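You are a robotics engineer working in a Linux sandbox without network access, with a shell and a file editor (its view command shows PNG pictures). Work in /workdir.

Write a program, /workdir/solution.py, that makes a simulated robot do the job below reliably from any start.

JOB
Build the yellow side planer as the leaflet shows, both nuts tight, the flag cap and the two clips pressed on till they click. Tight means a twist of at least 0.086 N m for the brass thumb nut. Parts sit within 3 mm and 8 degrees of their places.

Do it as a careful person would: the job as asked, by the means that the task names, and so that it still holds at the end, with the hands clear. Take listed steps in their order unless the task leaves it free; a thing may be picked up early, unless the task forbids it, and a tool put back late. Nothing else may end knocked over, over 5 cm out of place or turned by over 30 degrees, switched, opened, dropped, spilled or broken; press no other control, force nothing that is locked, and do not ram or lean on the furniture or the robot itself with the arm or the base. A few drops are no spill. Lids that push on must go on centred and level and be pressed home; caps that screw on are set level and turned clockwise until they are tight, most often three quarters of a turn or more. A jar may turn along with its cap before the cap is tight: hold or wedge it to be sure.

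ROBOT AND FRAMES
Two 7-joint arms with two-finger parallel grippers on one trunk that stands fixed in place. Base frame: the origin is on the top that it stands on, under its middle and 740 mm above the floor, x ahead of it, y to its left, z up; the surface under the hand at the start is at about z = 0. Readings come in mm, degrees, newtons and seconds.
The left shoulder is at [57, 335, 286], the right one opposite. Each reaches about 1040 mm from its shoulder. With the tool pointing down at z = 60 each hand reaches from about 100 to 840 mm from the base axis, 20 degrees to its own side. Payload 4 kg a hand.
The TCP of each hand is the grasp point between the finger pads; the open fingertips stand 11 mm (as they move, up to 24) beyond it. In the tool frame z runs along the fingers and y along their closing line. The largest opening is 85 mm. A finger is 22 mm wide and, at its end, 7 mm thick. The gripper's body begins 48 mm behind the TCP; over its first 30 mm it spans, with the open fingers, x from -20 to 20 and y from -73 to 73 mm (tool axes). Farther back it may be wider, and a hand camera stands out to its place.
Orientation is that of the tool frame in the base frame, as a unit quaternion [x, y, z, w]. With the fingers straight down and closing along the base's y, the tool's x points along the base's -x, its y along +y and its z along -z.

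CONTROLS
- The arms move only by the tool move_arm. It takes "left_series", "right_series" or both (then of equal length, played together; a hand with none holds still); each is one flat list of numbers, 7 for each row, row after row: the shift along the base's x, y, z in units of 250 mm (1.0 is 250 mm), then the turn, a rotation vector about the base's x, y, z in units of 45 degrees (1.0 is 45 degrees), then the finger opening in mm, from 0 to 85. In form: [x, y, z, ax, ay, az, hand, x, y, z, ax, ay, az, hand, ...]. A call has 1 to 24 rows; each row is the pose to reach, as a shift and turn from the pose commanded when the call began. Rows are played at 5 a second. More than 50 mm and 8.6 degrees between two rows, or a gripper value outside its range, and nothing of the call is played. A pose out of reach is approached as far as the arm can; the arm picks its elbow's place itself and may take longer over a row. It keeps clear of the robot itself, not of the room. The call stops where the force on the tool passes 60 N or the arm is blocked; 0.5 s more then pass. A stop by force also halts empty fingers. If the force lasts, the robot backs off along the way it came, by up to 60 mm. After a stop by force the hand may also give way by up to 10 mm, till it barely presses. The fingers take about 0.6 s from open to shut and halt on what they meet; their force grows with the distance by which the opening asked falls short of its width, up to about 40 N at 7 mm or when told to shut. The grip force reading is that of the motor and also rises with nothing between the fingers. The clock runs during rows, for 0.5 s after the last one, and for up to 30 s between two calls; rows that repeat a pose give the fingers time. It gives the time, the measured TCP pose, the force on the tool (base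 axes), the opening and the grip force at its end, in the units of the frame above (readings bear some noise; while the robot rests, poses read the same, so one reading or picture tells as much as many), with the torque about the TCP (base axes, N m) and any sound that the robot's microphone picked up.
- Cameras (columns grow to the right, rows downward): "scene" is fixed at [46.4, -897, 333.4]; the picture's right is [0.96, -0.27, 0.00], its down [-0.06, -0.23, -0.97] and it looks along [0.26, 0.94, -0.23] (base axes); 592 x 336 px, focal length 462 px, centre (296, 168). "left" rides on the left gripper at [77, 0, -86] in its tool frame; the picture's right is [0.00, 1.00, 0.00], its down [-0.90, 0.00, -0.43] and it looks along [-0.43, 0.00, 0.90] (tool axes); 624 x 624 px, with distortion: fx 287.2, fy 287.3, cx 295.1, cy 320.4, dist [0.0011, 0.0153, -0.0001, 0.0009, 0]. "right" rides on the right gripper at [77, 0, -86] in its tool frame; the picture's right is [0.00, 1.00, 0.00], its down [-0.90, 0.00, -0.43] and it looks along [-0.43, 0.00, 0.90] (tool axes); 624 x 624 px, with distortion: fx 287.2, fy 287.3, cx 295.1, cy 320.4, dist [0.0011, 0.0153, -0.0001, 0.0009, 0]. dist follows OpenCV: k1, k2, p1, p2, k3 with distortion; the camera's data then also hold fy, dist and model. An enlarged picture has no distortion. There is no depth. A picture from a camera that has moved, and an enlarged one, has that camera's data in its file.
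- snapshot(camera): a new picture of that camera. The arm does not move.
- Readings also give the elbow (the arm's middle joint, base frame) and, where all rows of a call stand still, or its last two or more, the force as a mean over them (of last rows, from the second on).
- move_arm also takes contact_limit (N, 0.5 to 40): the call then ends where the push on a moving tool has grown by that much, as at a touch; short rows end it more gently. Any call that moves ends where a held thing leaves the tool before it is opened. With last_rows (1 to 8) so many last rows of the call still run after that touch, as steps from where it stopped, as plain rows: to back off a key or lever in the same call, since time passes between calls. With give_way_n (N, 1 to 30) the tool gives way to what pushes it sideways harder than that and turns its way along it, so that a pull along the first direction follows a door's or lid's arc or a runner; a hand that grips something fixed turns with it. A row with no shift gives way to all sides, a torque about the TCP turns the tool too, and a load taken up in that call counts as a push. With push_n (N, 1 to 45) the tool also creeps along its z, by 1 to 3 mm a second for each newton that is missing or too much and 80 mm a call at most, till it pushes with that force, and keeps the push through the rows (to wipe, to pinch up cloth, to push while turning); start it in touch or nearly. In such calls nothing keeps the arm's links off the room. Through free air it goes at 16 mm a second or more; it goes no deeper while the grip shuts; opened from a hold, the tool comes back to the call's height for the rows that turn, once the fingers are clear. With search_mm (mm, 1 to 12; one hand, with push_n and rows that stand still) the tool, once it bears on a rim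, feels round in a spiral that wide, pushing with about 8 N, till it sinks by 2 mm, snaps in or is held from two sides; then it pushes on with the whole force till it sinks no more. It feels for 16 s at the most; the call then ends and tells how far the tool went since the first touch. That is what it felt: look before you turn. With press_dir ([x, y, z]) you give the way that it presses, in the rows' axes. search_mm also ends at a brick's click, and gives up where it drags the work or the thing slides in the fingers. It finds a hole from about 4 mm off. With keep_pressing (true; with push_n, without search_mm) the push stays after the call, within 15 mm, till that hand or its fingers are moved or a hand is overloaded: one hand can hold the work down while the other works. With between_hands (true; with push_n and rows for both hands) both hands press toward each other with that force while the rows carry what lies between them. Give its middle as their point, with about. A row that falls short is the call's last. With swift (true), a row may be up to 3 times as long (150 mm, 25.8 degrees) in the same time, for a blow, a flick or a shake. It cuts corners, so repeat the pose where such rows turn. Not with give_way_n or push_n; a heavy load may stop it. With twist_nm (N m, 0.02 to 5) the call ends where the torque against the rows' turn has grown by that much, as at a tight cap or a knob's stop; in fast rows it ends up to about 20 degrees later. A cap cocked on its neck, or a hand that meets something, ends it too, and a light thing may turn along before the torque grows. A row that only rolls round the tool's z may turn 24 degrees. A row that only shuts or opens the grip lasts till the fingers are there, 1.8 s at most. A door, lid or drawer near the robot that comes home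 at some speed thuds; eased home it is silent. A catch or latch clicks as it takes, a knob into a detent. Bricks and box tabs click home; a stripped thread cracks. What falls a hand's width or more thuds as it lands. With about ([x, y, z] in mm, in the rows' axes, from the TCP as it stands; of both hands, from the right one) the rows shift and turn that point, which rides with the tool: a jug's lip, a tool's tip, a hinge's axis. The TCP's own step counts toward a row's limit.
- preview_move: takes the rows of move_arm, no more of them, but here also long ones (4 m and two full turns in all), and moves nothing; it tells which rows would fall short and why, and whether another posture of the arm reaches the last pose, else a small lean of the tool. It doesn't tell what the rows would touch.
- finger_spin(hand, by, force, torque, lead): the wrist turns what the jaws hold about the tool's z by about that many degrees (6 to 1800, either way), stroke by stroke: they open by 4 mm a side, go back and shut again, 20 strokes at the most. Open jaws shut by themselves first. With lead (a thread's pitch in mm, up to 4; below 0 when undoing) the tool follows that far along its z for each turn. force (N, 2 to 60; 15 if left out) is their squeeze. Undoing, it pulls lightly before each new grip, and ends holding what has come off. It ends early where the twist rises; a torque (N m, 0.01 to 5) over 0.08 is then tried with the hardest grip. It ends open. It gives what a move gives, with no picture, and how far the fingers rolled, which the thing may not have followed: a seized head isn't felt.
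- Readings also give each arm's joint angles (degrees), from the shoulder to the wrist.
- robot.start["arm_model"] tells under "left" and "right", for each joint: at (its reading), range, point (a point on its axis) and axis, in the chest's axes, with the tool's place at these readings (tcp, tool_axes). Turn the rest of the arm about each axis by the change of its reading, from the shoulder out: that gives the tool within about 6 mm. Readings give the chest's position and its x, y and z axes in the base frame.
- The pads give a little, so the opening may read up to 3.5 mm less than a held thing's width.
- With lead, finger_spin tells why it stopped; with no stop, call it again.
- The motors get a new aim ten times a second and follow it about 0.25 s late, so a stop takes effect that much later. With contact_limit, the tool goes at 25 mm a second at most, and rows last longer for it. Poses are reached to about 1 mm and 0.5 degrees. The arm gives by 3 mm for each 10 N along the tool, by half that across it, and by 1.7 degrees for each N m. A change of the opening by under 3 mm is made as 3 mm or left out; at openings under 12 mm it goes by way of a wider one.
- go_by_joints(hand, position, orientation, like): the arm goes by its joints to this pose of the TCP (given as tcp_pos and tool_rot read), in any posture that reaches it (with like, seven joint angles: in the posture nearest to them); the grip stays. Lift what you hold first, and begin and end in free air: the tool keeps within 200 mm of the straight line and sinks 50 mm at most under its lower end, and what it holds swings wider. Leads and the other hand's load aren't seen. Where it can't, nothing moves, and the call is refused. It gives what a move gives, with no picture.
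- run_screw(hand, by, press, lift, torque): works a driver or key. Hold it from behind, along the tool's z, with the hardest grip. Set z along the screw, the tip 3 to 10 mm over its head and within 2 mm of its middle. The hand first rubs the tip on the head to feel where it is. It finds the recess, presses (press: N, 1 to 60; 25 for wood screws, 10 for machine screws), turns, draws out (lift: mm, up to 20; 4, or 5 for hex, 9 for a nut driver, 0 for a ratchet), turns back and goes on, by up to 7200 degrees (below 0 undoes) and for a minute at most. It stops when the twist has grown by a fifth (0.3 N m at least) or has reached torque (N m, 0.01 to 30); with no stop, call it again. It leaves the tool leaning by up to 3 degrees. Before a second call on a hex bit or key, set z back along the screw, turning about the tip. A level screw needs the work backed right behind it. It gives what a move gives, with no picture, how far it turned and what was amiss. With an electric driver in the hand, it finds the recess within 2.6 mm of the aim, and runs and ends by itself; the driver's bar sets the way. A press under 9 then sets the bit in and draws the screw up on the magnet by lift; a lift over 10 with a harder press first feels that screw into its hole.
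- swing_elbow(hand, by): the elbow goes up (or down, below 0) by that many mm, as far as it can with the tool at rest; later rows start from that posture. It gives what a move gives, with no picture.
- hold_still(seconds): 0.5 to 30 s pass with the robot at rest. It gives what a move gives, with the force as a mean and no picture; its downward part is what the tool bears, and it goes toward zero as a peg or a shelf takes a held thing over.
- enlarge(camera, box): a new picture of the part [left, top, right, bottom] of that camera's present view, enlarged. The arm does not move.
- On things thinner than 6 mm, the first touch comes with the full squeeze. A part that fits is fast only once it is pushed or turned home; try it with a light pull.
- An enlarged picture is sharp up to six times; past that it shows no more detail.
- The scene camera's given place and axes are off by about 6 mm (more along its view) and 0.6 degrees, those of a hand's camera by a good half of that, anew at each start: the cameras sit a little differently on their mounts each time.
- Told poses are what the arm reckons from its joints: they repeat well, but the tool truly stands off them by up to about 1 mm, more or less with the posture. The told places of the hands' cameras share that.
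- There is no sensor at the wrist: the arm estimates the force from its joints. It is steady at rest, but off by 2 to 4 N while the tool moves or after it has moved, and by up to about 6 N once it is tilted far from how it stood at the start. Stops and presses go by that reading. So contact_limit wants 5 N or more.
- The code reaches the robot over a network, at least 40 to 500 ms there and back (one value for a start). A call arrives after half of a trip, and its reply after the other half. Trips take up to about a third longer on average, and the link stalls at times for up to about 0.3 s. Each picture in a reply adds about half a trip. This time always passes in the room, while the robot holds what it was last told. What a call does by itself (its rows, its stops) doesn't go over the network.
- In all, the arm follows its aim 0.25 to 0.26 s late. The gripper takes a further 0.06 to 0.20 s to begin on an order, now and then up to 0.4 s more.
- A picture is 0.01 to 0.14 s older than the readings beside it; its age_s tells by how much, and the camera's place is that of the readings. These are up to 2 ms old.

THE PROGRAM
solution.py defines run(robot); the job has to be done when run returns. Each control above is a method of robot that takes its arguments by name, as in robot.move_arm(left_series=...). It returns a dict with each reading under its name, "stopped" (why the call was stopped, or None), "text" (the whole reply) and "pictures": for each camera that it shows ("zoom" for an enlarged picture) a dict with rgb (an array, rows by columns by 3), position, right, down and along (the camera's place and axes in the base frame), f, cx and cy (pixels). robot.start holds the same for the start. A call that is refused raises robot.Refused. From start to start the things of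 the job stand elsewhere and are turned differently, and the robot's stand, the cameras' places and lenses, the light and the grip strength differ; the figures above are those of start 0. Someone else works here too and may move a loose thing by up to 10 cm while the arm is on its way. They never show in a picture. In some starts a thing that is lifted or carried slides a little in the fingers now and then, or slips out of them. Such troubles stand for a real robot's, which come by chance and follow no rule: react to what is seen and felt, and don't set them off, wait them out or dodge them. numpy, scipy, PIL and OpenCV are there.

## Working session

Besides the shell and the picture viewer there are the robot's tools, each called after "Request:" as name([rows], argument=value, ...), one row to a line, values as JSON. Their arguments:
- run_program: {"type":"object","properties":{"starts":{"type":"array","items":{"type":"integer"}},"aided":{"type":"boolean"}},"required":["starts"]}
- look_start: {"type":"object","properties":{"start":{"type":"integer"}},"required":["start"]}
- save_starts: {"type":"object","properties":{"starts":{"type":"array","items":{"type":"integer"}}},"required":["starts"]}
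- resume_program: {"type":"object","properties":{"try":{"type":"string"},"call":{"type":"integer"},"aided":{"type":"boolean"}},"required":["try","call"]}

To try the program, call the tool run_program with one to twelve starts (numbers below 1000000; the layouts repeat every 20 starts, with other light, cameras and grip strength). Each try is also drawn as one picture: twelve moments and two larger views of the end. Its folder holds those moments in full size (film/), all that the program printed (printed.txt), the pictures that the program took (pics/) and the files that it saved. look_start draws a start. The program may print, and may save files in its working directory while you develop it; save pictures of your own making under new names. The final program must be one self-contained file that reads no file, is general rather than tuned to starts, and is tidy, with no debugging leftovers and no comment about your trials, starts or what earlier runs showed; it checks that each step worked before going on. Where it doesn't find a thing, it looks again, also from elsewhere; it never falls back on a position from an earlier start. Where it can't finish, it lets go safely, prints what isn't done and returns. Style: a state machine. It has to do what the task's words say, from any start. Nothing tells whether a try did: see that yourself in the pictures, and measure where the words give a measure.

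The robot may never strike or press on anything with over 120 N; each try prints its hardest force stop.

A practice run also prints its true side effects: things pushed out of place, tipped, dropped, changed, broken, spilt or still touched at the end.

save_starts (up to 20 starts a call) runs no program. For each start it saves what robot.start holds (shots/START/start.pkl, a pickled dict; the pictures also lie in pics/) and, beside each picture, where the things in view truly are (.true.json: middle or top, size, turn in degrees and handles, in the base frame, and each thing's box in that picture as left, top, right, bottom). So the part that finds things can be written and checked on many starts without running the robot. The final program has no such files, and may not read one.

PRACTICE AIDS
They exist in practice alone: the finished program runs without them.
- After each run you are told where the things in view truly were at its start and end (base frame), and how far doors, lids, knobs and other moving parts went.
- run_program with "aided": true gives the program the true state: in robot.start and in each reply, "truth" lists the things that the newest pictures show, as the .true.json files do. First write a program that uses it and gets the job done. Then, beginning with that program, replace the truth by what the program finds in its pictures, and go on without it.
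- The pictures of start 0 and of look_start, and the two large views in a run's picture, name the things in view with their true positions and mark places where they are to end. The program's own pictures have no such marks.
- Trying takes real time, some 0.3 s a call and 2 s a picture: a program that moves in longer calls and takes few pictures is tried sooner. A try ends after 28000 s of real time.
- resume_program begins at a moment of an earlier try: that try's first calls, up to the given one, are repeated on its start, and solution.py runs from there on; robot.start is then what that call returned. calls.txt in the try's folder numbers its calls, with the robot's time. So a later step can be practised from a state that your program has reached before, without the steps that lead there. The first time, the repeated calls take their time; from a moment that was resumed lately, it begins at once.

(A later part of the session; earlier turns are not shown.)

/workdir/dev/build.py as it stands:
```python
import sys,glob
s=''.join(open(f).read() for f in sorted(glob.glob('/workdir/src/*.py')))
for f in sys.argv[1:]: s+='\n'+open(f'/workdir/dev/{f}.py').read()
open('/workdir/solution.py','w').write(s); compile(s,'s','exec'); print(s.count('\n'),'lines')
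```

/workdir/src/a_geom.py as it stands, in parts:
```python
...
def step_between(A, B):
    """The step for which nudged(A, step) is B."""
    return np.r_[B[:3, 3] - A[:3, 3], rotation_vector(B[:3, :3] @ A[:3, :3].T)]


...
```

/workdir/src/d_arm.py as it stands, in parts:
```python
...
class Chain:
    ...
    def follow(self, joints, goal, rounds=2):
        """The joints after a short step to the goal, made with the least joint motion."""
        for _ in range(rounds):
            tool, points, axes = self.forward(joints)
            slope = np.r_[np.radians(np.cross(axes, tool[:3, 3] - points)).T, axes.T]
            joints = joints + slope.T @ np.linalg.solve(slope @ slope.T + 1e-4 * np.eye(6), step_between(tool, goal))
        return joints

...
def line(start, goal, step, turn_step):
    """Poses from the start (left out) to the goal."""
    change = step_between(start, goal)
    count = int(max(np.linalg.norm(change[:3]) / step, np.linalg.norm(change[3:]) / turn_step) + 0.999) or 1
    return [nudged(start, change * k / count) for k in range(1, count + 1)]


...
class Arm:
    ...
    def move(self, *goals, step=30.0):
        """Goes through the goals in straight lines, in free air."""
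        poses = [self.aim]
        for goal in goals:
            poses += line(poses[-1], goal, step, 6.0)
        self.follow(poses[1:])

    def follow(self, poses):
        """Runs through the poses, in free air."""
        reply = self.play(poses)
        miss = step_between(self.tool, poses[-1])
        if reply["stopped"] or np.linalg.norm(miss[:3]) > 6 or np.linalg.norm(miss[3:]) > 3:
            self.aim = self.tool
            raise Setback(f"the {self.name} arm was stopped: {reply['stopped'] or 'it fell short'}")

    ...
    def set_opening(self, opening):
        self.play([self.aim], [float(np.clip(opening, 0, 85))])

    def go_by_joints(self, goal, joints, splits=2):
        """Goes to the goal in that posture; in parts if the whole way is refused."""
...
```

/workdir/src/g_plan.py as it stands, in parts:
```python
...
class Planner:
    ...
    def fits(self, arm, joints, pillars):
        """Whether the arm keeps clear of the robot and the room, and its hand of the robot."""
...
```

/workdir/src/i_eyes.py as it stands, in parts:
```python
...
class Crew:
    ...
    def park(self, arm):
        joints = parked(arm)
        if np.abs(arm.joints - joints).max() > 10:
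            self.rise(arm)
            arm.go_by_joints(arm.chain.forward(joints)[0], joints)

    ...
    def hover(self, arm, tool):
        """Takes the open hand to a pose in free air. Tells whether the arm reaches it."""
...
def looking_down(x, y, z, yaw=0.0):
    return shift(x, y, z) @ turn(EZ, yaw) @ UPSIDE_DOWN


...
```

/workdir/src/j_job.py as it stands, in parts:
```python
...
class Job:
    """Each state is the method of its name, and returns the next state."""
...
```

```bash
_wrap(Eyes, 'in_hand', _inhand)
_fit = fit_shape; _fits = []
def fit_shape(shape, expected, view, *a, **k):
    r = _fit(shape, expected, view, *a, **k); _fits.append((shape, expected, r)); del _fits[:-4]; return r
def _base(self, r, dt, *a, **k):
    sh, e, f = _fits[-2]; print(f"   base#{DBG['n']} d{step_between(e, f.pose)} s{f.support:.2f}/{_fits[-1][2].support:.2f} n{f.count}"); _ov([(sh, f.pose)], 'base')
_wrap(Eyes, 'base', _base)
def _atseat(self, r, dt, arm, kind, seat, *a, **k):
    print(f"   seat#{DBG['n']} {kind.name[:10]} d{step_between(seat, r.pose)} s{r.support:.2f} n{r.count}"); _ov([(kind.shape, r.pose)], 'seat')
_wrap(Eyes, 'at_seat', _atseat)
_wrap(Eyes, 'calibrate', lambda self, r, dt, arm: print('   cal', arm.name, step_between(arm.NOMINAL_MOUNT, arm.mount), r[:3, 3], f'yaw {yaw_of(r):.2f} s{_fits[-2][2].support:.2f} {_fits[-1][2].support:.2f}'))
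_wrap(Eyes, 'survey', lambda self, r, dt: print('   surveyed; missing', {k.name: n for k, n in self.world.missing.items()}, 'clutter', [(p.low, p.high) for p in self.world.clutter], 'wood', [np.round(a.wood, 2).tolist() for a in self.arms]))
def _chosen(self, p, dt, things, step, barred):
    if not p: print('== NO PLAN', step.kind.name, f'{dt:.0f}s'); return
    print(f"== {_td(p.thing)} {p.arm.name[0]} c{p.cost:.1f} lean {lean(p.thing.pose @ p.grip.taking):.0f}/{lean(p.goal.pose @ p.grip.tool):.0f} w{p.grip.width:.0f}/{p.opening:.0f} g{p.grip.cost:.1f}",
          '' if p.goal.step else f'VIA {p.goal.pose[:3,3]} up{p.goal.pose[2,:3]}', 'skew' if np.abs(p.grip.tool - p.grip.taking).max() > .01 else '', f'{dt:.0f}s')
_wrap(Planner, 'choose', _chosen)
_wrap(Arm, 'feel', lambda self, r, dt, goal, *a, **k: print(f"   feel#{DBG['n']} {'hit' if r else 'free'} d{step_between(goal, self.tool)} F{self.reading('ft_force')}"))
_KS = PARTS + [HULL]
def _save(job, state):
    w, p = job.world, job.plan
    th = lambda t: (_KS.index(t.kind), t.pose)
    d = dict(state=state, arms=[(a.mount, a.wood, a.offset, a.aim, a.opening) for a in job.arms], board=w.board, hull=w.hull and w.hull.pose,
             seats={STEPS.index(s): T for s, T in w.seats.items()}, loose=[th(t) for t in w.loose], clutter=[p_.corners for p_ in w.clutter],
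             held=job.held, seat=job.seat, calibrated=job.calibrated, n=DBG['n'], inspected=[s and STEPS.index(s) for s in job.inspected],
             plan=p and (job.arms.index(p.arm), th(p.thing), w.loose.index(p.thing) if p.thing in w.loose else None, (p.grip.tool, p.grip.taking, p.grip.width), (p.goal.pose, p.goal.step and STEPS.index(p.goal.step)), p.opening, p.joints))
    pickle.dump(d, open(f"s{DBG['n']:04d}_{state}.pk", 'wb'))
def _load(job, d):
    w = job.world; th = lambda e: Thing(_KS[e[0]], e[1])
    for a, e in zip(job.arms, d['arms']): a.mount, a.wood, a.offset, a.aim, a.opening = e
    w.seats = {STEPS[k]: T for k, T in d['seats'].items()}; w.set_board(d['board']); w.set_hull(d['hull'])
    w.loose = [th(e) for e in d['loose']]; w.clutter = [Pillar(c) for c in d['clutter']]
    job.held, job.seat, job.calibrated = d['held'], d['seat'], d['calibrated']; DBG['n'] = d['n']; job.inspected = {s if s is None else STEPS[s] for s in d['inspected']}
    if d['plan']:
        a, t, k, g, go, o, j = d['plan']
        job.plan = Plan(job.arms[a], th(t) if k is None else w.loose[k], Grip(*g), Goal(go[0], None if go[1] is None else STEPS[go[1]]), o, j, 0)
    return State[d['state']]
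def _stated(name):
    orig = getattr(Job, name.lower())
    def w(self):
        _save(self, name); print(f"[{name} #{DBG['n']} t{self.link.readings['time']:.0f}]"); return orig(self)
    setattr(Job, name.lower(), w)
for _s in State:
    if _s is not State.END: _stated(_s.name)
RESUME = None
def run(robot):
    import builtins, sys, io
    log = open('log.txt', 'w'); real = sys.stdout; sys.stdout = log
    t0 = time.time()
    try:
        if RESUME:
            s0 = pickle.load(open(RESUME.rsplit('/', 1)[0] + '/start0.pk', 'rb'))
            robot.start.update(s0)
            job = Job(robot); job.run(_load(job, pickle.load(open(RESUME, 'rb'))))
        else:
            pickle.dump({k: robot.start[k] for k in ('arm_model', 'pictures', 'chest position')}, open('start0.pk', 'wb'))
            Job(robot).run()
    except Exception:
        traceback.print_exc(file=log)
    finally:
        sys.stdout = real; log.close()
    import re
    L = open('log.txt').read().split('\n')
    for l in L:
        if re.match(r'[A-Z_]+: |Not done|The planer|\w*Error|== NO', l): print(l[:160])
    print(f"calls {DBG['n']} pics {DBG['pic']} real {time.time() - t0:.0f}s cpu {time.process_time():.0f}s")
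E
cat > dev/lg.sh <<'E'
#!/bin/bash
# dev/lg.sh 014_start0 [all]
f=$(ls -d /workdir/runs/$1*)/log.txt
if [ -z "$2" ]; then sed 's/; the commanded pose.*//' $f | grep -v -E '^  #[0-9]+ .* g[0-9.]+ (dq\[.*\])? ?( ?stopped in row [0-9]+ \([a-z]+ hand\): the force on the tool changed by as much as was asked)?$' | cut -c1-260; else sed 's/; the commanded pose.*//' $f | cut -c1-300; fi
E
chmod +x dev/lg.sh; python3 dev/build.py debug dbg2
```

```text
2199 lines
```

Request:
run_program(starts=[0,21,24])

```text
start 0: the program ran to its end; ended at 1079 s after 487 calls; force stops 0; side effects: pl foam2 is still touched; picture: runs/014_start0/film.png
truly, at the start (base frame, mm): ballast slug middle [190.0, 150.0, 9.0], turned -174.0 degrees; ballast slug middle [196.0, 221.0, 9.0], turned 10.0 degrees; ballast slug middle [282.0, 214.0, 27.0], turned 62.0 degrees; short foam float middle [335.0, 300.0, 27.0], turned -90.0 degrees; long foam float middle [335.0, 180.0, 27.0], turned -90.0 degrees; planer cover middle [448.0, 211.0, 33.0], turned 89.0 degrees; tow arm middle [472.0, -8.0, 48.0], turned -37.0 degrees; tail bracket middle [494.0, -303.0, 34.0], turned 35.0 degrees; strike flag middle [377.0, -294.0, 31.0], turned -180.0 degrees; red release clip middle [214.0, -39.0, 25.0], turned 115.0 degrees; blue release clip middle [284.0, -398.0, 25.0], turned 159.0 degrees; brass thumb nut middle [413.0, -118.0, 25.0], turned -86.0 degrees; brass thumb nut middle [212.0, -125.0, 25.0], turned 117.0 degrees; flag cap middle [152.0, -14.0, 6.0], turned 167.0 degrees; planer hull middle [330.0, -40.0, 39.0], turned -90.0 degrees; planer leaflet middle [638.0, -43.0, 133.0], turned -90.0 degrees
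truly, at the end (base frame, mm): ballast slug middle [299.0, -30.0, 31.0], turned -42.0 degrees; ballast slug middle [298.0, -131.0, 31.0], turned -180.0 degrees; ballast slug middle [299.0, 19.0, 31.0], turned 10.0 degrees; ballast slug middle [299.0, -80.0, 31.0], turned 67.0 degrees; short foam float middle [335.0, 300.0, 27.0], turned -90.0 degrees; long foam float middle [256.0, -562.0, 501.0], turned 130.0 degrees; planer cover middle [448.0, 211.0, 33.0], turned 89.0 degrees; tow arm middle [472.0, -8.0, 48.0], turned -37.0 degrees; tail bracket middle [494.0, -303.0, 34.0], turned 35.0 degrees; strike flag middle [377.0, -294.0, 31.0], turned -180.0 degrees; red release clip middle [214.0, -39.0, 25.0], turned 115.0 degrees; blue release clip middle [284.0, -398.0, 25.0], turned 159.0 degrees; brass thumb nut middle [413.0, -118.0, 25.0], turned -86.0 degrees; brass thumb nut middle [212.0, -125.0, 25.0], turned 117.0 degrees; flag cap middle [152.0, -14.0, 6.0], turned 167.0 degrees
GRASP: the fingers did not shut on the long foam float
GRASP: the left arm was stopped: stopped in row 4 (left hand): the held thing left the tool; the commanded pose is now the measured one
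GRASP: the fingers did not shut on the long foam float
GRASP: the fingers did not shut on the long foam float
GRASP: the fingers did not shut on the long foam float
GRASP: the fingers did not shut on the long foam float
GRASP: the fingers did not shut on the long foam float
GRASP: the fingers did not shut on the long foam float
GRASP: the fingers did not shut on the long foam float
GRASP: the fingers did not shut on the long foam float
GRASP: the fingers did not shut on the long foam float
Not done: long foam float, short foam float, cover, tow arm, tail bracket, thumb nut, thumb nut, flag, flag cap, red clip, blue clip
calls 487 pics 295 real 1253s cpu 226s

start 21: the program ran to its end; ended at 937 s after 448 calls; force stops 0; side effects: none; picture: runs/014_start21/film.png
truly, at the start (base frame, mm): ballast slug middle [319.0, 222.0, 27.0], turned -146.0 degrees; ballast slug middle [382.0, 238.0, 27.0], turned 179.0 degrees; ballast slug middle [272.0, 219.0, 27.0], turned -54.0 degrees; ballast slug middle [387.0, 270.0, 27.0], turned 113.0 degrees; short foam float middle [335.0, 350.0, 27.0], turned -90.0 degrees; long foam float middle [167.0, 275.0, 9.0], turned -108.0 degrees; planer cover middle [455.0, 255.0, 33.0], turned -90.0 degrees; tow arm middle [465.0, -63.0, 48.0], turned 58.0 degrees; tail bracket middle [509.0, -350.0, 34.0], turned 93.0 degrees; strike flag middle [377.0, -244.0, 31.0], turned -180.0 degrees; red release clip middle [198.0, -248.0, 18.0], turned -97.0 degrees; blue release clip middle [167.0, -292.0, 7.0], turned -87.0 degrees; brass thumb nut middle [415.0, 44.0, 25.0], turned 72.0 degrees; brass thumb nut middle [195.0, -57.0, 7.0], turned -10.0 degrees; flag cap middle [200.0, -132.0, 6.0], turned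 -107.0 degrees; planer leaflet middle [627.0, 0.0, 133.0], turned -89.0 degrees
truly, at the end (base frame, mm): ballast slug middle [298.0, 21.0, 31.0], turned -141.0 degrees; ballast slug middle [298.0, -80.0, 31.0], turned 173.0 degrees; ballast slug middle [299.0, 71.0, 31.0], turned -49.0 degrees; ballast slug middle [298.0, -30.0, 31.0], turned 112.0 degrees; short foam float middle [335.0, 350.0, 27.0], turned -90.0 degrees; long foam float middle [167.0, 275.0, 9.0], turned -108.0 degrees; planer cover middle [455.0, 255.0, 33.0], turned -90.0 degrees; tow arm middle [465.0, -63.0, 48.0], turned 58.0 degrees; tail bracket middle [509.0, -350.0, 34.0], turned 93.0 degrees; strike flag middle [377.0, -244.0, 31.0], turned -180.0 degrees; red release clip middle [198.0, -248.0, 18.0], turned -97.0 degrees; blue release clip middle [167.0, -292.0, 7.0], turned -87.0 degrees; brass thumb nut middle [415.0, 44.0, 25.0], turned 72.0 degrees; brass thumb nut middle [195.0, -57.0, 7.0], turned -10.0 degrees; flag cap middle [200.0, -132.0, 6.0], turned -107.0 degrees
APPROACH: go_by_joints was refused: it found no way there; nothing moved
APPROACH: go_by_joints was refused: it found no way there; nothing moved
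APPROACH: go_by_joints was refused: it found no way there; nothing moved
APPROACH: go_by_joints was refused: it found no way there; nothing moved
APPROACH: go_by_joints was refused: it found no way there; nothing moved
APPROACH: go_by_joints was refused: it found no way there; nothing moved
APPROACH: go_by_joints was refused: it found no way there; nothing moved
APPROACH: go_by_joints was refused: it found no way there; nothing moved
APPROACH: go_by_joints was refused: it found no way there; nothing moved
APPROACH: go_by_joints was refused: it found no way there; nothing moved
APPROACH: go_by_joints was refused: it found no way there; nothing moved
Not done: long foam float, short foam float, cover, tow arm, tail bracket, thumb nut, thumb nut, flag, flag cap, red clip, blue clip
calls 448 pics 279 real 1128s cpu 245s

start 24: the program ran to its end; ended at 1076 s after 509 calls; force stops 0; side effects: pl foam2 is still touched; picture: runs/014_start24/film.png
truly, at the start (base frame, mm): ballast slug middle [273.0, 238.0, 27.0], turned 59.0 degrees; ballast slug middle [211.0, 276.0, 27.0], turned -62.0 degrees; short foam float middle [335.0, 300.0, 27.0], turned -90.0 degrees; long foam float middle [335.0, 180.0, 27.0], turned -90.0 degrees; planer cover middle [455.0, 205.0, 33.0], turned -90.0 degrees; tow arm middle [321.0, -199.0, 48.0], turned -4.0 degrees; tail bracket middle [315.0, -346.0, 34.0], turned -60.0 degrees; strike flag middle [376.0, -294.0, 31.0], turned -180.0 degrees; red release clip middle [178.0, -275.0, 7.0], turned 137.0 degrees; blue release clip middle [192.0, -380.0, 16.0], turned -117.0 degrees; brass thumb nut middle [400.0, 11.0, 25.0], turned -171.0 degrees; brass thumb nut middle [224.0, -164.0, 25.0], turned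 -176.0 degrees; flag cap middle [245.0, -196.0, 24.0], turned -54.0 degrees; planer leaflet middle [638.0, -84.0, 133.0], turned -90.0 degrees; planer hull middle [330.0, -40.0, 39.0], turned -90.0 degrees; planer project board middle [360.0, -40.0, 14.0], turned -90.0 degrees
truly, at the end (base frame, mm): ballast slug middle [297.0, -128.0, 31.0], turned -8.0 degrees; ballast slug middle [298.0, -79.0, 31.0], turned 63.0 degrees; ballast slug middle [301.0, 21.0, 31.0], turned -67.0 degrees; short foam float middle [335.0, 300.0, 27.0], turned -90.0 degrees; long foam float middle [255.0, -561.0, 499.0], turned 130.0 degrees; planer cover middle [455.0, 205.0, 33.0], turned -90.0 degrees; tow arm middle [321.0, -199.0, 48.0], turned -4.0 degrees; tail bracket middle [315.0, -346.0, 34.0], turned -60.0 degrees; strike flag middle [376.0, -294.0, 31.0], turned -180.0 degrees; red release clip middle [178.0, -275.0, 7.0], turned 137.0 degrees; blue release clip middle [192.0, -380.0, 16.0], turned -118.0 degrees; brass thumb nut middle [400.0, 11.0, 25.0], turned -171.0 degrees; brass thumb nut middle [224.0, -164.0, 25.0], turned -176.0 degrees
GRASP: the fingers did not shut on the long foam float
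GRASP: the fingers did not shut on the long foam float
GRASP: the fingers did not shut on the long foam float
GRASP: the fingers did not shut on the long foam float
GRASP: the fingers did not shut on the long foam float
GRASP: the fingers did not shut on the long foam float
GRASP: the fingers did not shut on the long foam float
CARRY: the long foam float has slipped out of the fingers
GRASP: the fingers did not shut on the long foam float
GRASP: the fingers did not shut on the long foam float
GRASP: the fingers did not shut on the long foam float
Not done: long foam float, short foam float, cover, tow arm, tail bracket, thumb nut, thumb nut, flag, flag cap, red clip, blue clip
calls 509 pics 299 real 1327s cpu 254s
```

```bash
cd /workdir && dev/lg.sh 014_start0 | head -135
```

```text
[FIND_HULL #0 t0]
   id#4 hull[445.3 208.9  38.9] up[0. 0. 1.] s0.62 f0.80 v1.00 w1.76 0.5s
   id#5 hull[326.9 -41.9  39.1] up[ 0. -0.  1.] s0.99 f0.69 v1.00 w1.95 0.4s
[CALIBRATE #5 t12]
   cal left [-1.9  0.2  0.4 -0.2 -0.   0.1] [329.  -39.4  19. ] yaw -0.32 s0.99 0.99
   cal right [ 6.5  0.  -6.9  0.2  0.2  0.2] [330.4 -39.8  20. ] yaw 0.04 s0.99 0.99
[SURVEY #13 t36]
   id#18 cover[448.4 209.6  33.3] up[0. 0. 1.] s0.97 f0.81 v1.00 w2.13 0.6s
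   id#19 long foam [335.7 179.2  26.8] up[-0.  0.  1.] s0.99 f0.88 v1.00 w2.22 0.4s
   id#20 short foam[336.3 298.6  27. ] up[-0. -0.  1.] s0.99 f0.87 v1.00 w2.25 0.6s
   id#21 red clip[213.8 -38.6  24.9] up[-1.  0. -0.] s0.95 f0.96 v1.00 w2.25 0.6s
   id#22 thumb nut[ 211.7 -124.4   24.3] up[-0.  0.  1.] s0.81 f0.95 v1.00 w2.14 0.5s
   id#23 thumb nut[ 412.3 -118.6   24.3] up[ 0. -0.  1.] s0.80 f0.95 v1.00 w2.11 0.4s
   id#24 thumb nut[342.2 -13.8  66.2] up[ 0.1 -0.4  0.9] s0.16 f0.25 v0.98 w0.14 UNSURE 0.8s
   id#25 thumb nut[320.1  10.4  36.7] up[ 0.6  0.3 -0.8] s0.19 f0.25 v0.88 w0.13 UNSURE 0.7s
   id#26 thumb nut[434.9 228.7  41.5] up[ 0.   0.2 -1. ] s0.27 f0.25 v0.88 w0.20 UNSURE 0.8s
   id#27 thumb nut[291.4 -79.   36. ] up[ 0.4  0.1 -0.9] s0.27 f0.42 v0.85 w0.63 UNSURE 0.8s
   id#28 thumb nut[355.8  11.5  27.3] up[0. 0. 1.] s0.51 f0.25 v0.35 w0.51 UNSURE 0.8s
   id#29 tow arm[472.2  -8.9  47.3] up[ 0. -0.  1.] s0.96 f0.72 v1.00 w1.97 2.0s
   id#30 slug[197.4 221.    9. ] up[ 0. -0.  1.] s0.67 f0.83 v1.00 w1.58 1.9s
   id#31 slug[191.  150.2   9. ] up[-0. -0.  1.] s0.82 f0.84 v1.00 w1.98 1.7s
   id#32 slug[164.5 206.2   9. ] up[ 0. -0.  1.] s0.76 f0.78 v1.00 w1.98 1.7s
   id#33 slug[283.2 213.6  27. ] up[-0. -0.  1.] s0.80 f0.76 v1.00 w1.98 1.9s
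   id#34 flag cap[152.4 -13.3   6. ] up[ 0. -0.  1.] s0.87 f0.73 v1.00 w1.80 1.2s
   id#38 flag[ 375.7 -293.5   29.7] up[-0.  0.  1.] s0.91 f0.92 v0.78 w2.20 0.5s
   id#39 blue clip[ 282.9 -398.2   25.2] up[-1.  0. -0.] s0.92 f0.86 v1.00 w2.12 0.6s
   id#40 thumb nut[359.8   7.9  27.3] up[ 0.  0. -1.] s0.29 f0.25 v0.33 w0.26 UNSURE 0.7s
   id#41 thumb nut[ 348.5 -151.8   57. ] up[-0.8 -0.6 -0.1] s0.28 f0.25 v0.90 w0.20 UNSURE 0.6s
   id#42 thumb nut[ 298.8 -118.5   39.8] up[-1.  -0.1 -0. ] s0.26 f0.25 v1.00 w0.19 UNSURE 0.6s
   id#43 thumb nut[ 381.9 -235.9   41.8] up[-0.9 -0.  -0.4] s0.53 f0.51 v1.00 w1.04 0.8s
   id#44 thumb nut[288.5 -84.3  39.9] up[-1. -0. -0.] s0.37 f0.98 v1.00 w0.72 UNSURE 0.8s
   id#45 thumb nut[298.2 -80.5  37.3] up[-0.  0. -1.] s0.39 f0.25 v1.00 w0.34 UNSURE 0.6s
   id#46 tail brack[ 493.  -302.9   32.9] up[-0.  0.  1.] s0.91 f0.85 v1.00 w2.05 2.4s
   surveyed; missing {} clutter [(array([ 291.8, -701.5,  -60. ]), array([ 512.9, -446.1,  130. ]))] wood [[4.880000114440918, 0.2800000011920929, -0.4099999964237213], [4.679999828338623, 0.23999999463558197, -0.38999998569488525]]
[CHOOSE #46 t96]
== slug[191.  150.2   9. ] up[-0. -0.  1.] r c0.2 lean 0/0 w15/27 g0.0   3s
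[APPROACH #46 t96]
   confirm#49 slug[191.  150.6   9. ] up[-0.  0.  1.] s0.65 f0.67 v1.00 w1.75 d[-0.   0.4 -0.   0.   0.  -0.5]
[GRASP #49 t125]
   feel#51 free d[ 0.6 -0.4 -0.4 -0.2  0.2  0.1] F[-0.1  0.9  0.1]
[CARRY #53 t133]
   inhand#54 d[ 0.1 -0.1  0.1 -0.2  0.1  0. ] s0.91 n118 w14.9 0.1s
[INSERT #55 t137]
   base#56 d[-0.2  0.2  0.1  0.  -0.1  0. ] s0.94/0.94 n394
   inhand#57 d[ 0.   0.1  0.  -0.1  0.3  0. ] s0.91 n117 w14.9 0.0s
   feel#59 free d[ 0.5  0.2  2.7 -0.3 -0.1 -0.1] F[-0.7  0.3  6.5]
   inhand#60 d[ 0.  -0.1  0.1 -0.   0.2  0. ] s0.82 n118 w14.9 0.0s
[RELEASE #60 t142]
   seat#63 slug d[ 0.1 -0.  -0.1 -0.  -0.  -0. ] s0.94 n83
[CHOOSE #63 t145]
== slug[283.2 213.6  27. ] up[-0. -0.  1.] l c0.3 lean 10/10 w15/27 g0.0   2s
[APPROACH #63 t145]
   confirm#68 slug[282.2 214.   27. ] up[-0. -0.  1.] s0.70 f0.61 v1.00 w1.69 d[-0.9  0.5  0.  -0.  -0.   0.5]
[GRASP #68 t159]
   feel#70 free d[ 0.2 -0.3 -0.3 -0.1  0.  -0. ] F[-1.3  0.8 -0.8]
[CARRY #72 t167]
   inhand#73 d[ 0.3 -0.   0.3 -0.2  0.   0. ] s0.93 n126 w14.9 0.0s
[INSERT #74 t171]
   base#75 d[ 0.1 -0.3 -0.2  0.1  0.  -0.5] s0.97/0.97 n511
   inhand#76 d[ 0.   0.   0.1 -0.1  0.3  0. ] s0.93 n126 w14.9 0.0s
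   feel#78 free d[ 0.2 -0.4  1.8 -0.1 -0.1  0.2] F[-1.7  0.5  3.5]
   inhand#79 d[ 0.   0.1  0.1  0.   0.6 -0. ] s0.76 n128 w14.9 0.0s
[RELEASE #79 t176]
   seat#82 slug d[ 0.1 -0.3 -0.3  0.3 -0.4 -0.2] s0.91 n89
[CHOOSE #82 t179]
== slug[164.5 206.2   9. ] up[ 0. -0.  1.] r c0.4 lean 0/0 w15/27 g0.0   2s
[APPROACH #82 t179]
   confirm#87 slug[163.8 206.1   9. ] up[ 0. -0.  1.] s0.66 f0.63 v1.00 w1.61 d[-0.7 -0.1  0.   0.  -0.   0.3]
[GRASP #87 t195]
   feel#89 free d[ 0.4 -0.4 -0.5 -0.1 -0.1  0.1] F[-1.1  1.5 -0.7]
[CARRY #91 t204]
   inhand#92 d[ 0.  -0.   0.1 -0.1  0.3 -0. ] s0.91 n118 w14.9 0.0s
[INSERT #93 t208]
   base#94 d[-0.1 -0.1 -0.2  0.  -0.   0.4] s0.98/0.98 n526
   inhand#95 d[ 0.   0.   0.  -0.   0.5 -0. ] s0.92 n118 w14.9 0.0s
   feel#97 hit d[ 0.5  0.4  2.8 -0.1  0.  -0.1] F[-0.6  0.6  0.7]
   inhand#98 d[ 0.1 -0.1  0.1 -0.1  0.1  0. ] s0.84 n119 w14.9 0.0s
[RELEASE #98 t213]
   seat#101 slug d[-0.   0.1  0.8 -0.1 -0.4  0.1] s0.94 n84
[CHOOSE #101 t216]
== slug[197.4 221.    9. ] up[ 0. -0.  1.] r c1.1 lean 0/0 w15/27 g0.6   1s
[APPROACH #101 t216]
   confirm#105 slug[195.7 221.6   9. ] up[-0. -0.  1.] s0.73 f0.71 v1.00 w1.50 d[-1.8  0.5  0.   0.   0.1 -0.2]
[GRASP #105 t230]
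   feel#107 free d[ 0.1  0.2  0.1 -0.2 -0.1  0.2] F[0.1 1.1 0. ]
[CARRY #109 t239]
   inhand#110 d[ 0.1  0.2  0.   0.3  0.4 -0. ] s0.89 n119 w14.9 0.0s
[INSERT #111 t243]
   base#112 d[-0.3 -0.4 -0.2 -0.   0.1  0. ] s0.99/0.99 n304
   inhand#113 d[ 0.1 -0.   0.   0.1  0.2 -0. ] s0.95 n119 w14.9 0.0s
   feel#115 free d[ 0.2  0.2  2.4  0.1  0.1 -0.1] F[-1.2  1.   4.6]
   inhand#116 d[ 0.1  0.   0.   0.   0.4 -0. ] s0.84 n119 w14.9 0.0s
[RELEASE #116 t248]
   seat#119 slug d[-0.1  0.1  0.3 -0.3  0.1  0. ] s0.92 n83
[CHOOSE #119 t251]
== long foam [335.7 179.2  26.8] up[-0.  0.  1.] l c0.9 lean 0/0 w49/61 g0.0   1s
[APPROACH #119 t251]
   confirm#124 long foam [335.  179.9  26.3] up[-0.  0.  1.] s0.98 f0.61 v1.00 w1.92 d[-0.7  0.6 -0.5 -0.4 -0.  -0.1]
[GRASP #124 t266]
   feel#126 free d[-0.2 -0.2 -0.5  0.1  0.   0.1] F[-1.  -0.8  0.5]
GRASP: the fingers did not shut on the long foam float
[RECOVER #127 t272]
[SURVEY #128 t274]
   id#133 cover[448.5 210.   33.3] up[0. 0. 1.] s0.96 f0.81 v1.00 w2.11 0.6s
   id#134 long foam [336.2 179.5  26.8] up[ 0. -0.  1.] s0.99 f0.91 v1.00 w2.28 0.4s
   id#135 short foam[336.4 298.9  27. ] up[ 0. -0.  1.] s0.99 f0.92 v1.00 w2.24 0.6s
   id#136 red clip[214.1 -38.3  24.9] up[-1. -0.  0.] s0.94 f0.96 v1.00 w2.28 0.5s
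   id#137 thumb nut[473.2 251.2  52.7] up[-0.6  0.6  0.6] s0.37 f0.97 v0.98 w0.72 UNSURE 0.9s
   id#138 thumb nut[ 212.1 -124.1   24.3] up[-0. -0.  1.] s0.83 f0.95 v1.00 w2.16 0.5s
   id#139 thumb nut[ 412.6 -118.2   24.3] up[ 0. -0.  1.] s0.79 f0.95 v1.00 w2.12 0.4s
   id#140 thumb nut[345.9  16.1  27.2] up[-0. -0. -1.] s0.11 f0.25 v0.38 w0.08 UNSURE 0.6s
   id#141 thumb nut[351.8  -9.8  39.9] up[-1. -0. -0.] s0.18 f0.25 v0.79 w0.12 UNSURE 0.7s
   id#142 thumb nut[320.4  56.9  37.2] up[-0. -0.  1.] s0.13 f0.25 v1.00 w0.13 UNSURE 0.6s
   id#143 thumb nut[437.3 230.2  40.9] up[-1.   0.   0.1] s0.16 f0.25 v0.90 w0.07 UNSURE 0.6s
   id#144 tow arm[472.5  -8.4  47.3] up[ 0. -0.  1.] s0.98 f0.75 v1.00 w2.05 2.1s
   id#145 flag cap[152.7 -13.1   6. ] up[ 0. -0.  1.] s0.87 f0.73 v1.00 w1.83 1.0s
   id#150 flag[ 376.1 -293.6   29.6] up[-0.  0.  1.] s0.92 f0.93 v0.78 w2.22 0.4s
   id#151 blue clip[ 283.1 -398.4   25.2] up[-1.  0. -0.] s0.93 f0.86 v1.00 w2.12 0.5s
   id#152 thumb nut[354.8   7.7  31.7] up[ 0.  -0.7  0.7] s0.38 f0.25 v0.53 w0.36 UNSURE 0.6s
   id#153 thumb nut[ 338.3 -149.5   38.2] up[-0.1  0.  -1. ] s0.21 f0.25 v0.89 w0.16 UNSURE 0.6s
   id#154 thumb nut[ 305.6 -113.4   37.3] up[-0. -0. -1.] s0.20 f0.25 v0.99 w0.17 UNSURE 0.8s
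   id#155 thumb nut[ 309.7 -135.2   41. ] up[ 0.9  0.2 -0.5] s0.25 f0.25 v0.98 w0.17 UNSURE 0.9s
   id#156 thumb nut[ 381.9 -236.1   41.9] up[-0.9 -0.  -0.4] s0.56 f0.48 v1.00 w1.04 0.8s
   id#157 thumb nut[ 321.  -117.5   34.3] up[ 0.7 -0.3 -0.6] s0.21 f0.25 v0.74 w0.17 UNSURE 0.7s
   id#158 tail brack[ 493.1 -303.1   32.9] up[-0.  0.  1.] s0.89 f0.88 v1.00 w2.12 2.1s
   id#159 flag cap[200.8 -55.9  36.8] up[-0.1  0.3  0.9] s0.46 f0.31 v1.00 w0.79 UNSURE 2.4s
   surveyed; missing {} clutter [(array([ 292.9, -702.7,  -60. ]), array([ 513.3, -446.5,  130. ]))] wood [[4.900000095367432, 0.2800000011920929, -0.4099999964237213], [4.789999961853027, 0.23000000417232513, -0.38999998569488525]]
[CHOOSE #159 t315]
== long foam [336.2 179.5  26.8] up[ 0. -0.  1.] l c0.9 lean 0/0 w49/61 g0.0   0s
[APPROACH #159 t315]
   confirm#163 long foam [335.4 180.2  25.9] up[-0.  0.  1.] s0.98 f0.79 v1.00 w2.14 d[-0.8  0.7 -0.8  0.7  0.1 -0.1]
[GRASP #163 t347]
   feel#165 free d[ 0.3 -0.2 -0.1 -0.2  0.   0. ] F[-0.4 -0.4  0.4]
  #167 t354 move_a4 l  p[333.8 180.9  75.2] F[-0.3  1.1 -1.3] M[-0.13, -0.05, 0.03] w44.3 g0.0  stopped in row 4 (left hand): the held thing left the tool
GRASP: the left arm was stopped: stopped in row 4 (left hand): the held thing left the tool
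```

```bash
cd /workdir && for s in 0 24; do dev/lg.sh 014_start$s all | grep -B3 "^GRASP:" | grep -E "move_a1 |move_a4" | cut -c1-150 | head -8; done; dev/lg.sh 014_start21 all | grep -B5 -m2 "^APPROACH:" | cut -c1-200
```

```text
  #127 t272 move_a1 l  p[333.7 180.3  50.8] F[-1.1 -0.6  1.3] M[-0.06, -0.1, 0.07] w43.1 g2.2  
  #166 t353 move_a1 l  p[334.1 180.2  50.2] F[-1.2 -0.5  1.5] M[0.04, -0.12, 0.23] w45.0 g2.1  
  #167 t354 move_a4 l  p[333.8 180.9  75.2] F[-0.3  1.1 -1.3] M[-0.13, -0.05, 0.03] w44.3 g0.0  stopped in row 4 (left hand): the held thing left the 
  #202 t441 move_a1 r  p[335.2 180.4  52. ] F[-1.5  1.   0.3] M[-0.35, -0.02, 0.02] w44.3 g2.3  
  #235 t515 move_a1 r  p[335.9 181.4  52.6] F[ 1.4 -0.9  1.4] M[0.13, 0.37, 0.07] w42.8 g2.8  
  #272 t597 move_a1 l  p[334.5 173.5  50.1] F[ 0.2 -0.8  1. ] M[-0.16, -0.08, 0.23] w44.3 g0.5  
  #307 t668 move_a1 l  p[274.4 171.9  50.5] F[ 0.1 -0.5  1.1] M[-0.06, -0.17, 0.12] w42.8 g2.4  
  #344 t746 move_a1 l  p[274.5 177.   51. ] F[ 0.5  0.5 -0.1] M[-0.15, 0.12, 0.03] w42.8 g2.4  
  #160 t312 move_a1 l  p[335.3 180.2  51.3] F[2.1 0.5 1.8] M[-0.05, 0.33, 0.07] w43.7 g2.3  
  #198 t391 move_a1 l  p[335.2 180.2  52.2] F[-1.2 -0.2  2.6] M[0.03, 0.03, 0.02] w43.9 g2.3  
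  #230 t471 move_a1 r  p[334.2 180.4  52.2] F[ 0.2 -1.9  1.4] M[0.31, 0.28, 0.28] w43.7 g2.0  
  #263 t544 move_a1 r  p[333.9 183.4  53. ] F[-0.6 -0.9  0.4] M[0.13, 0.13, 0.11] w43.2 g2.3  
  #298 t621 move_a1 l  p[335.  167.5  51.1] F[-1.3 -0.6  3. ] M[-0.18, -0.09, 0.05] w42.7 g2.6  
  #334 t687 move_a1 r  p[334.2 177.7  52. ] F[-0.3 -1.5  3. ] M[0.12, -0.01, 0.06] w41.5 g3.2  
  #368 t763 move_a1 l  p[335.4 187.3  50.8] F[-1.4  0.4  3.3] M[0.01, -0.18, 0.06] w43.2 g2.1  
  #438 t910 move_a1 l  p[335.4 187.9  50.4] F[0.5 0.8 2.5] M[-0.02, 0.13, -0.04] w42.7 g2.6  
[APPROACH #134 t254]
  #135 t256 move_a3 l  p[301.1  70.2 217.6] F[ 1.2  1.4 -1.4] M[-0.22, -0.05, -0.06] w23.1 g0.1  
  #136 t260 go_by_ l  p[343.4 430.7 526.6] F[ 0.1 -1.   0.4] M[0.15, -0.14, -0.2] w23.1 g0.0 dq[ 1.5  0.1  0.9 -0.7  0.3  0.5 -0.6] 
  #138 t265 go_by_ r  p[ 526.9 -147.6  340.9] F[-0.8 -0.6 -2.2] M[0.08, -0.07, -0.08] w85.2 g0.1 dq[-2.1 -0.1 -2.9 -0.4  1.1 -0.  -0.7] 
  #140 t268 go_by_ r  p[407.  118.4 233.5] F[ 3.  -1.2 -2.6] M[0.09, 0.61, 0.07] w85.2 g0.1 dq[-0.8 -0.2 -1.5 -0.5  1.4  0.1 -1.2] 
APPROACH: go_by_joints was refused: it found no way there; nothing moved
--
[CHOOSE #170 t312]
== long foam [167.5 274.6   9. ] up[-0. -0.  1.] r c3.4 lean 20/20 w49/61 g0.0   0s
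[APPROACH #170 t312]
  #172 t334 go_by_ r  p[288.1  36.8 301.3] F[ 1.8 -0.1 -1.9] M[-0.14, 0.43, 0.05] w85.2 g0.1 dq[-2.1 -0.4 -3.1 -0.3  1.3 -0.1 -1.4] 
  #174 t339 go_by_ r  p[235.3 168.7 226.3] F[-0.8 -0.8 -3.4] M[0.07, -0.02, 0.06] w85.2 g0.2 dq[-0.5 -0.3 -1.1 -0.2  1.1 -0.1 -1. ] 
APPROACH: go_by_joints was refused: it found no way there; nothing moved
```

```bash
cd /workdir && grep -n -A22 "== long foam" runs/005*/printed.txt | sed 's/; the commanded pose.*//' | cut -c1-170 | head -30; dev/lg.sh 014_start24 all | grep -B8 -A3 "^CARRY: " | cut -c1-200;  dev/lg.sh 014_start0 all | tail -22 | cut -c1-200; ls runs/014_start0 | grep -E "^o01(2|6)"
```

```text
72:== long foam float left 0.9 lean 0 early 4.0 open 61.0
73-  #56 t126 move_a3 r  p[300.  -30.1 201.5] F[0.6 1.3 0.1] M[-0.22, 0.24, -0.06] w23.6 g0.1  
74-  #57 t134 go_by_ r  p[ 207.8 -539.   394.5] F[0.4 1.1 0.1] M[-0.18, 0.06, -0.08] w23.6 g0.1 dq[ 1.9  0.   1.7 -0.3  0.1  0.4 -0.3] 
75-  #58 t138 go_by_ l  p[333.7 180.2 190.6] F[-1.  -0.1 -0.9] M[-0.25, 0.02, -0.02] w23.2 g0.1 dq[-1.6 -0.1 -2.1 -0.1  0.8  0.2 -1.1] 
76-  #59 t139 move_a3 l  p[333.8 180.2 105.8] F[ 0.2 -0.3  0.4] M[-0.11, 0.03, 0.11] w61.1 g0.0  
77-   pre long foam float [ 0.1  0.2 -0.5 -0.1 -0.  -0.4] 0.98 304
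78-  #61 t141 move_a2 l  p[333.8 179.9  64.6] F[ 0.4  0.4 -0.6] M[-0.24, 0.03, 0.09] w61.1 g0.0  
79-  #62 t142 move_a5 l {'contact_limit': 10} p[333.3 180.8  49.9] F[-0.5  0.  -0.9] M[-0.15, -0.13, 0.11] w61.1 g0.1  
80-  #63 t144 move_a1 l  p[333.4 180.8  50.4] F[-0.6  0.1  0. ] M[-0.14, -0.13, 0.11] w43.1 g2.1  
81-   held vs plan [ 0.4 -0.   0.   0.   0.3 -0.1]
82-  #64 t148 move_a17 l  p[341.9 -77.   78.5] F[-0.2  0.3  0.8] M[-0.15, -0.12, 0.11] w43.1 g2.2  
83-   posture [54.2 40.2 -1.5 94.1  1.4 45.9 33.9] predicted [53.2 40.4 -3.1 93.9  2.9 46.  32.5]
84-   inhand [-0.2  0.   0.1  0.4 -0.5  0.9] 0.7 254 free [-0.3 -0.1  0.2  0.7 -0.7  0.9]
85-   base [-0.1  0.4 -0.3 -0.   0.  -1. ] 0.99 170
86-  #67 t150 move_a2 l  p[341.8 -76.3  66.7] F[-0.6 -0.1 -0.3] M[0.09, -0.12, 0.19] w43.1 g1.8  
87-   err above [ 0.1  0.2  0.1 -0.1  0.2  0. ]
88-  #68 t152 move_a3 l {'contact_limit': 10} p[341.6 -76.5  57.7] F[0.  0.6 0.2] M[-0.17, 0.03, 0.05] w43.1 g2.5  
89-   down False [-0.1  0.   4.1 -0.1  0.2  0. ]
90-  #69 t153 move_a1 l  p[341.7 -76.5  57.9] F[0.1 0.6 0.3] M[-0.18, 0.03, 0.05] w57.4 g0.0  
91-  #70 t154 move_a3 l  p[341.5 -76.7 102.7] F[-1.  -0.7 -0.6] M[-0.1, -0.07, 0.05] w57.4 g0.0  
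92-   seated [-0.1  0.4  0.3 -0.1 -0.1  0.4] 0.97 286
93-== short foam float left 0.3 lean 0 early 0.0 open 61.0
94-  #72 t156 move_a2 l  p[341.7 -76.3 190.6] F[-0.5  0.7 -0.6] M[-0.16, 0.08, 0.01] w57.4 g0.0  
   confirm#398 long foam [334.4 181.9  26.3] up[-0. -0.  1.] s0.97 f0.84 v1.00 w2.19 d[ 0.7  1.  -0.6  0.3  0.  -0.1]
[GRASP #398 t825]
  #399 t827 move_a1 l  p[335.4 186.8  94.3] F[-1.2 -0.5 -0.1] M[0.12, -0.08, 0.05] w60.7 g0.2  
  #400 t829 move_a9 l {'contact_limit': 10.0} p[335.1 187.8  49.4] F[-0.5 -1.3  1.6] M[0.26, -0.13, 0.07] w60.7 g0.0  
   feel#400 free d[-0.5  0.5 -0.7 -0.3  0.   0.3] F[-0.5 -1.3  1.6]
  #401 t830 move_a1 l  p[335.8 187.9  50.9] F[ 0.2 -1.   2.3] M[0.07, -0.09, 0.02] w44.9 g2.4  
  #402 t832 move_a4 l  p[335.8 187.4  75.5] F[-1.4 -1.  -0.6] M[0.19, -0.12, 0.03] w44.4 g2.1  
[CARRY #402 t832]
CARRY: the long foam float has slipped out of the fingers
[RECOVER #402 t832]
  #403 t833 move_a1 l  p[335.7 187.4  75.4] F[-1.2 -1.  -0.5] M[0.19, -0.09, 0.03] w52.3 g0.0  
[SURVEY #403 t833]
   id#475 thumb nut[ 341.7 -155.5   37.3] up[-0. -0. -1.] s0.26 f0.25 v0.88 w0.23 UNSURE 0.6s
   id#476 thumb nut[352.7  -1.8  37.3] up[ 0. -0. -1.] s0.26 f0.25 v0.78 w0.23 UNSURE 0.6s
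   id#477 thumb nut[ 320.7 -127.1   37.3] up[0. 0. 1.] s0.20 f0.25 v1.00 w0.20 UNSURE 0.7s
   id#478 thumb nut[ 382.2 -236.7   42. ] up[-0.9 -0.2  0.3] s0.53 f0.59 v1.00 w1.07 0.8s
   id#479 tail brack[ 493.2 -302.9   32.9] up[-0.  0.  1.] s0.92 f0.87 v1.00 w2.14 2.3s
   surveyed; missing {} clutter [(array([ 292.7, -701.5,  -60. ]), array([ 513.3, -445.9,  130. ]))] wood [[4.889999866485596, 0.2800000011920929, -0.4099999964237213], [4.769999980926514, 0.230000004
[CHOOSE #479 t1046]
== long foam [277.1 174.9  26.8] up[-0.  0.  1.] r c1.6 lean 10/10 w49/61 g0.0   0s
[APPROACH #479 t1046]
  #480 t1064 go_by_ r  p[276.8 171.9 216.4] F[ 0.4  1.4 -2.4] M[-0.09, 0.13, -0.06] w85.2 g0.0 dq[-1.   0.  -1.6 -0.3  1.1  0.2 -1. ] 
  #481 t1066 move_a5 r  p[277.2 171.9 106.8] F[-1.1  0.5 -3.5] M[-0.08, -0.04, -0.11] w61.1 g0.0  
   confirm#482 long foam [276.3 176.6  26.5] up[-0. -0.  1.] s0.96 f0.60 v1.00 w1.90 d[-0.8  1.8 -0.3  0.3  0.   0.3]
[GRASP #482 t1066]
  #483 t1068 move_a1 r  p[276.5 172.7  96.2] F[ 0.   1.5 -1.7] M[-0.18, 0.11, 0.04] w61.1 g0.1  
  #484 t1070 move_a9 r {'contact_limit': 10.0} p[276.1 173.1  51.7] F[-1.   1.1 -1.8] M[-0.1, -0.29, -0.02] w61.1 g0.0  
   feel#484 free d[-0.1 -0.3  0.3  0.  -0.2  0.2] F[-1.   1.1 -1.8]
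  #485 t1072 move_a1 r  p[276.2 173.2  52.2] F[-0.2  1.4 -1.4] M[-0.13, -0.14, 0.02] w42.8 g3.2  
GRASP: the fingers did not shut on the long foam float
[FINISH #485 t1072]
  #486 t1073 move_a5 r  p[275.7 173.  218.1] F[ 0.5  0.8 -1.4] M[-0.04, 0.11, 0.01] w42.8 g1.7  
  #487 t1079 go_by_ r  p[ 253.8 -559.6  525.6] F[ 0.8  0.6 -1.7] M[-0.2, 0.18, -0.28] w42.8 g2.5 dq[ 3.2  0.   2.7 -0.4  0.3  0.4 -0.5] 
Not done: long foam float, short foam float, cover, tow arm, tail bracket, thumb nut, thumb nut, flag, flag cap, red clip, blue clip
o0124_pre.jpg
o0163_pre.jpg
```

```bash
cd /workdir && cat > dev/exp7.py <<'E'
def run(robot):
    import sys
    sys.stdout=open('log.txt','w')
    job=Job(robot);L,R=job.arms;P=job.planner;out=[]
    for arm,other,s in((R,L,1),(L,R,-1)):
      job.crew.park(other)
      for z in (80,150,215):
        for yaw in ((0,90,180,-90,-45) if s>0 else (0,90,-90)):
            A=looking_down(340,130*s,z,yaw*s);B=looking_down(60,330*s,z,yaw*s)
            try:
                if not job.crew.hover(arm,A): print('unreachable',z,yaw);continue
                arm.set_opening(40)
                way=line(A,B,14,5);rows=np.ravel([np.r_[step_between(A,T)/(250,250,250,45,45,45),40] for T in way]).tolist()
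                r=robot.preview_move(**{arm.name+'_series':rows});print(arm.name,z,yaw,'PREVIEW',r['text'][:420].replace('\n',' | '))
                q=arm.joints;qs=[]
                for T in way: q=arm.chain.follow(q,T);qs.append(q)
                last=max([k for k in range(len(way)) if all(P.fits(arm,x,[]) for x in qs[:k+1])],default=-1)
                print('   mine: last row ok',last+1)
                got=None
                for k in range(min(last+1,len(way)-1),-1,-1):
                    try: arm.go_by_joints(way[k],qs[k],0);got=k;break
                    except Refusal: pass
                    except Setback as e: print(e);break
                print('   by joints row',None if got is None else got+1)
                out.append((arm.name,z,yaw,way,qs,r['text'],last,got,other.joints))
                arm.move(A)
            except Setback as e: print('setback',e);arm.aim=arm.tool
    pickle.dump(out,open('out.pk','wb'));sys.stdout.close();sys.stdout=sys.__stdout__
E
python3 dev/build.py debug exp7
```

```text
2136 lines
```

Request:
run_program(starts=[0], aided=true)

```text
start 0: the program crashed; ended at 17 s after 5 calls; force stops 0; side effects: none; picture: runs/015_start0/film.png
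truly, at the start (base frame, mm): ballast slug middle [190.0, 150.0, 9.0], turned -174.0 degrees; ballast slug middle [196.0, 221.0, 9.0], turned 10.0 degrees; ballast slug middle [282.0, 214.0, 27.0], turned 62.0 degrees; short foam float middle [335.0, 300.0, 27.0], turned -90.0 degrees; long foam float middle [335.0, 180.0, 27.0], turned -90.0 degrees; planer cover middle [448.0, 211.0, 33.0], turned 89.0 degrees; tow arm middle [472.0, -8.0, 48.0], turned -37.0 degrees; tail bracket middle [494.0, -303.0, 34.0], turned 35.0 degrees; strike flag middle [377.0, -294.0, 31.0], turned -180.0 degrees; red release clip middle [214.0, -39.0, 25.0], turned 115.0 degrees; blue release clip middle [284.0, -398.0, 25.0], turned 159.0 degrees; brass thumb nut middle [413.0, -118.0, 25.0], turned -86.0 degrees; brass thumb nut middle [212.0, -125.0, 25.0], turned 117.0 degrees; flag cap middle [152.0, -14.0, 6.0], turned 167.0 degrees; planer hull middle [330.0, -40.0, 39.0], turned -90.0 degrees; planer leaflet middle [638.0, -43.0, 133.0], turned -90.0 degrees
truly, at the end (base frame, mm): ballast slug middle [190.0, 150.0, 9.0], turned -174.0 degrees; ballast slug middle [196.0, 221.0, 9.0], turned 10.0 degrees; ballast slug middle [282.0, 214.0, 27.0], turned 62.0 degrees; short foam float middle [335.0, 300.0, 27.0], turned -90.0 degrees; long foam float middle [335.0, 180.0, 27.0], turned -90.0 degrees; planer cover middle [448.0, 211.0, 33.0], turned 89.0 degrees; tow arm middle [472.0, -8.0, 48.0], turned -37.0 degrees; tail bracket middle [494.0, -303.0, 34.0], turned 35.0 degrees; strike flag middle [377.0, -294.0, 31.0], turned -180.0 degrees; red release clip middle [214.0, -39.0, 25.0], turned 115.0 degrees; blue release clip middle [284.0, -398.0, 25.0], turned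 159.0 degrees; brass thumb nut middle [413.0, -118.0, 25.0], turned -86.0 degrees; brass thumb nut middle [212.0, -125.0, 25.0], turned 117.0 degrees; flag cap middle [152.0, -14.0, 6.0], turned 167.0 degrees; planer project board middle [360.0, -40.0, 14.0], turned -90.0 degrees; planer hull middle [330.0, -40.0, 39.0], turned -90.0 degrees
Traceback (most recent call last):
  File "solution.py", line 2122, in run
    r=robot.preview_move(**{arm.name+'_series':rows});print(arm.name,z,yaw,'PREVIEW',r['text'][:420].replace('\n',' | '))
Refused: series must be a list of 7 to 168 entries
```

```bash
cd /workdir && sed -i 's/way=line(A,B,14,5);/way=line(A,B,14,5)[:24];/' dev/exp7.py && python3 dev/build.py debug exp7
```

```text
2136 lines
```

Request:
run_program(starts=[0], aided=true)

```text
start 0: the program ran to its end; ended at 415 s after 172 calls; force stops 0; side effects: none; picture: runs/016_start0/film.png
truly, at the start (base frame, mm): ballast slug middle [190.0, 150.0, 9.0], turned -174.0 degrees; ballast slug middle [196.0, 221.0, 9.0], turned 10.0 degrees; ballast slug middle [282.0, 214.0, 27.0], turned 62.0 degrees; short foam float middle [335.0, 300.0, 27.0], turned -90.0 degrees; long foam float middle [335.0, 180.0, 27.0], turned -90.0 degrees; planer cover middle [448.0, 211.0, 33.0], turned 89.0 degrees; tow arm middle [472.0, -8.0, 48.0], turned -37.0 degrees; tail bracket middle [494.0, -303.0, 34.0], turned 35.0 degrees; strike flag middle [377.0, -294.0, 31.0], turned -180.0 degrees; red release clip middle [214.0, -39.0, 25.0], turned 115.0 degrees; blue release clip middle [284.0, -398.0, 25.0], turned 159.0 degrees; brass thumb nut middle [413.0, -118.0, 25.0], turned -86.0 degrees; brass thumb nut middle [212.0, -125.0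, 25.0], turned 117.0 degrees; flag cap middle [152.0, -14.0, 6.0], turned 167.0 degrees; planer hull middle [330.0, -40.0, 39.0], turned -90.0 degrees; planer leaflet middle [638.0, -43.0, 133.0], turned -90.0 degrees
truly, at the end (base frame, mm): ballast slug middle [190.0, 150.0, 9.0], turned -174.0 degrees; ballast slug middle [196.0, 221.0, 9.0], turned 10.0 degrees; ballast slug middle [282.0, 214.0, 27.0], turned 62.0 degrees; short foam float middle [335.0, 300.0, 27.0], turned -90.0 degrees; long foam float middle [328.0, 151.0, 27.0], turned -90.0 degrees; planer cover middle [448.0, 211.0, 33.0], turned 89.0 degrees; tow arm middle [472.0, -8.0, 48.0], turned -37.0 degrees; tail bracket middle [493.0, -303.0, 34.0], turned 34.0 degrees; strike flag middle [376.0, -294.0, 31.0], turned -180.0 degrees; red release clip middle [214.0, -39.0, 25.0], turned 115.0 degrees; blue release clip middle [283.0, -398.0, 25.0], turned 159.0 degrees; brass thumb nut middle [413.0, -118.0, 25.0], turned -86.0 degrees; brass thumb nut middle [212.0, -125.0, 25.0], turned 116.0 degrees; flag cap middle [152.0, -14.0, 6.0], turned 167.0 degrees; planer hull middle [330.0, -39.0, 39.0], turned -90.0 degrees; planer project board middle [360.0, -40.0, 14.0], turned -90.0 degrees
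```

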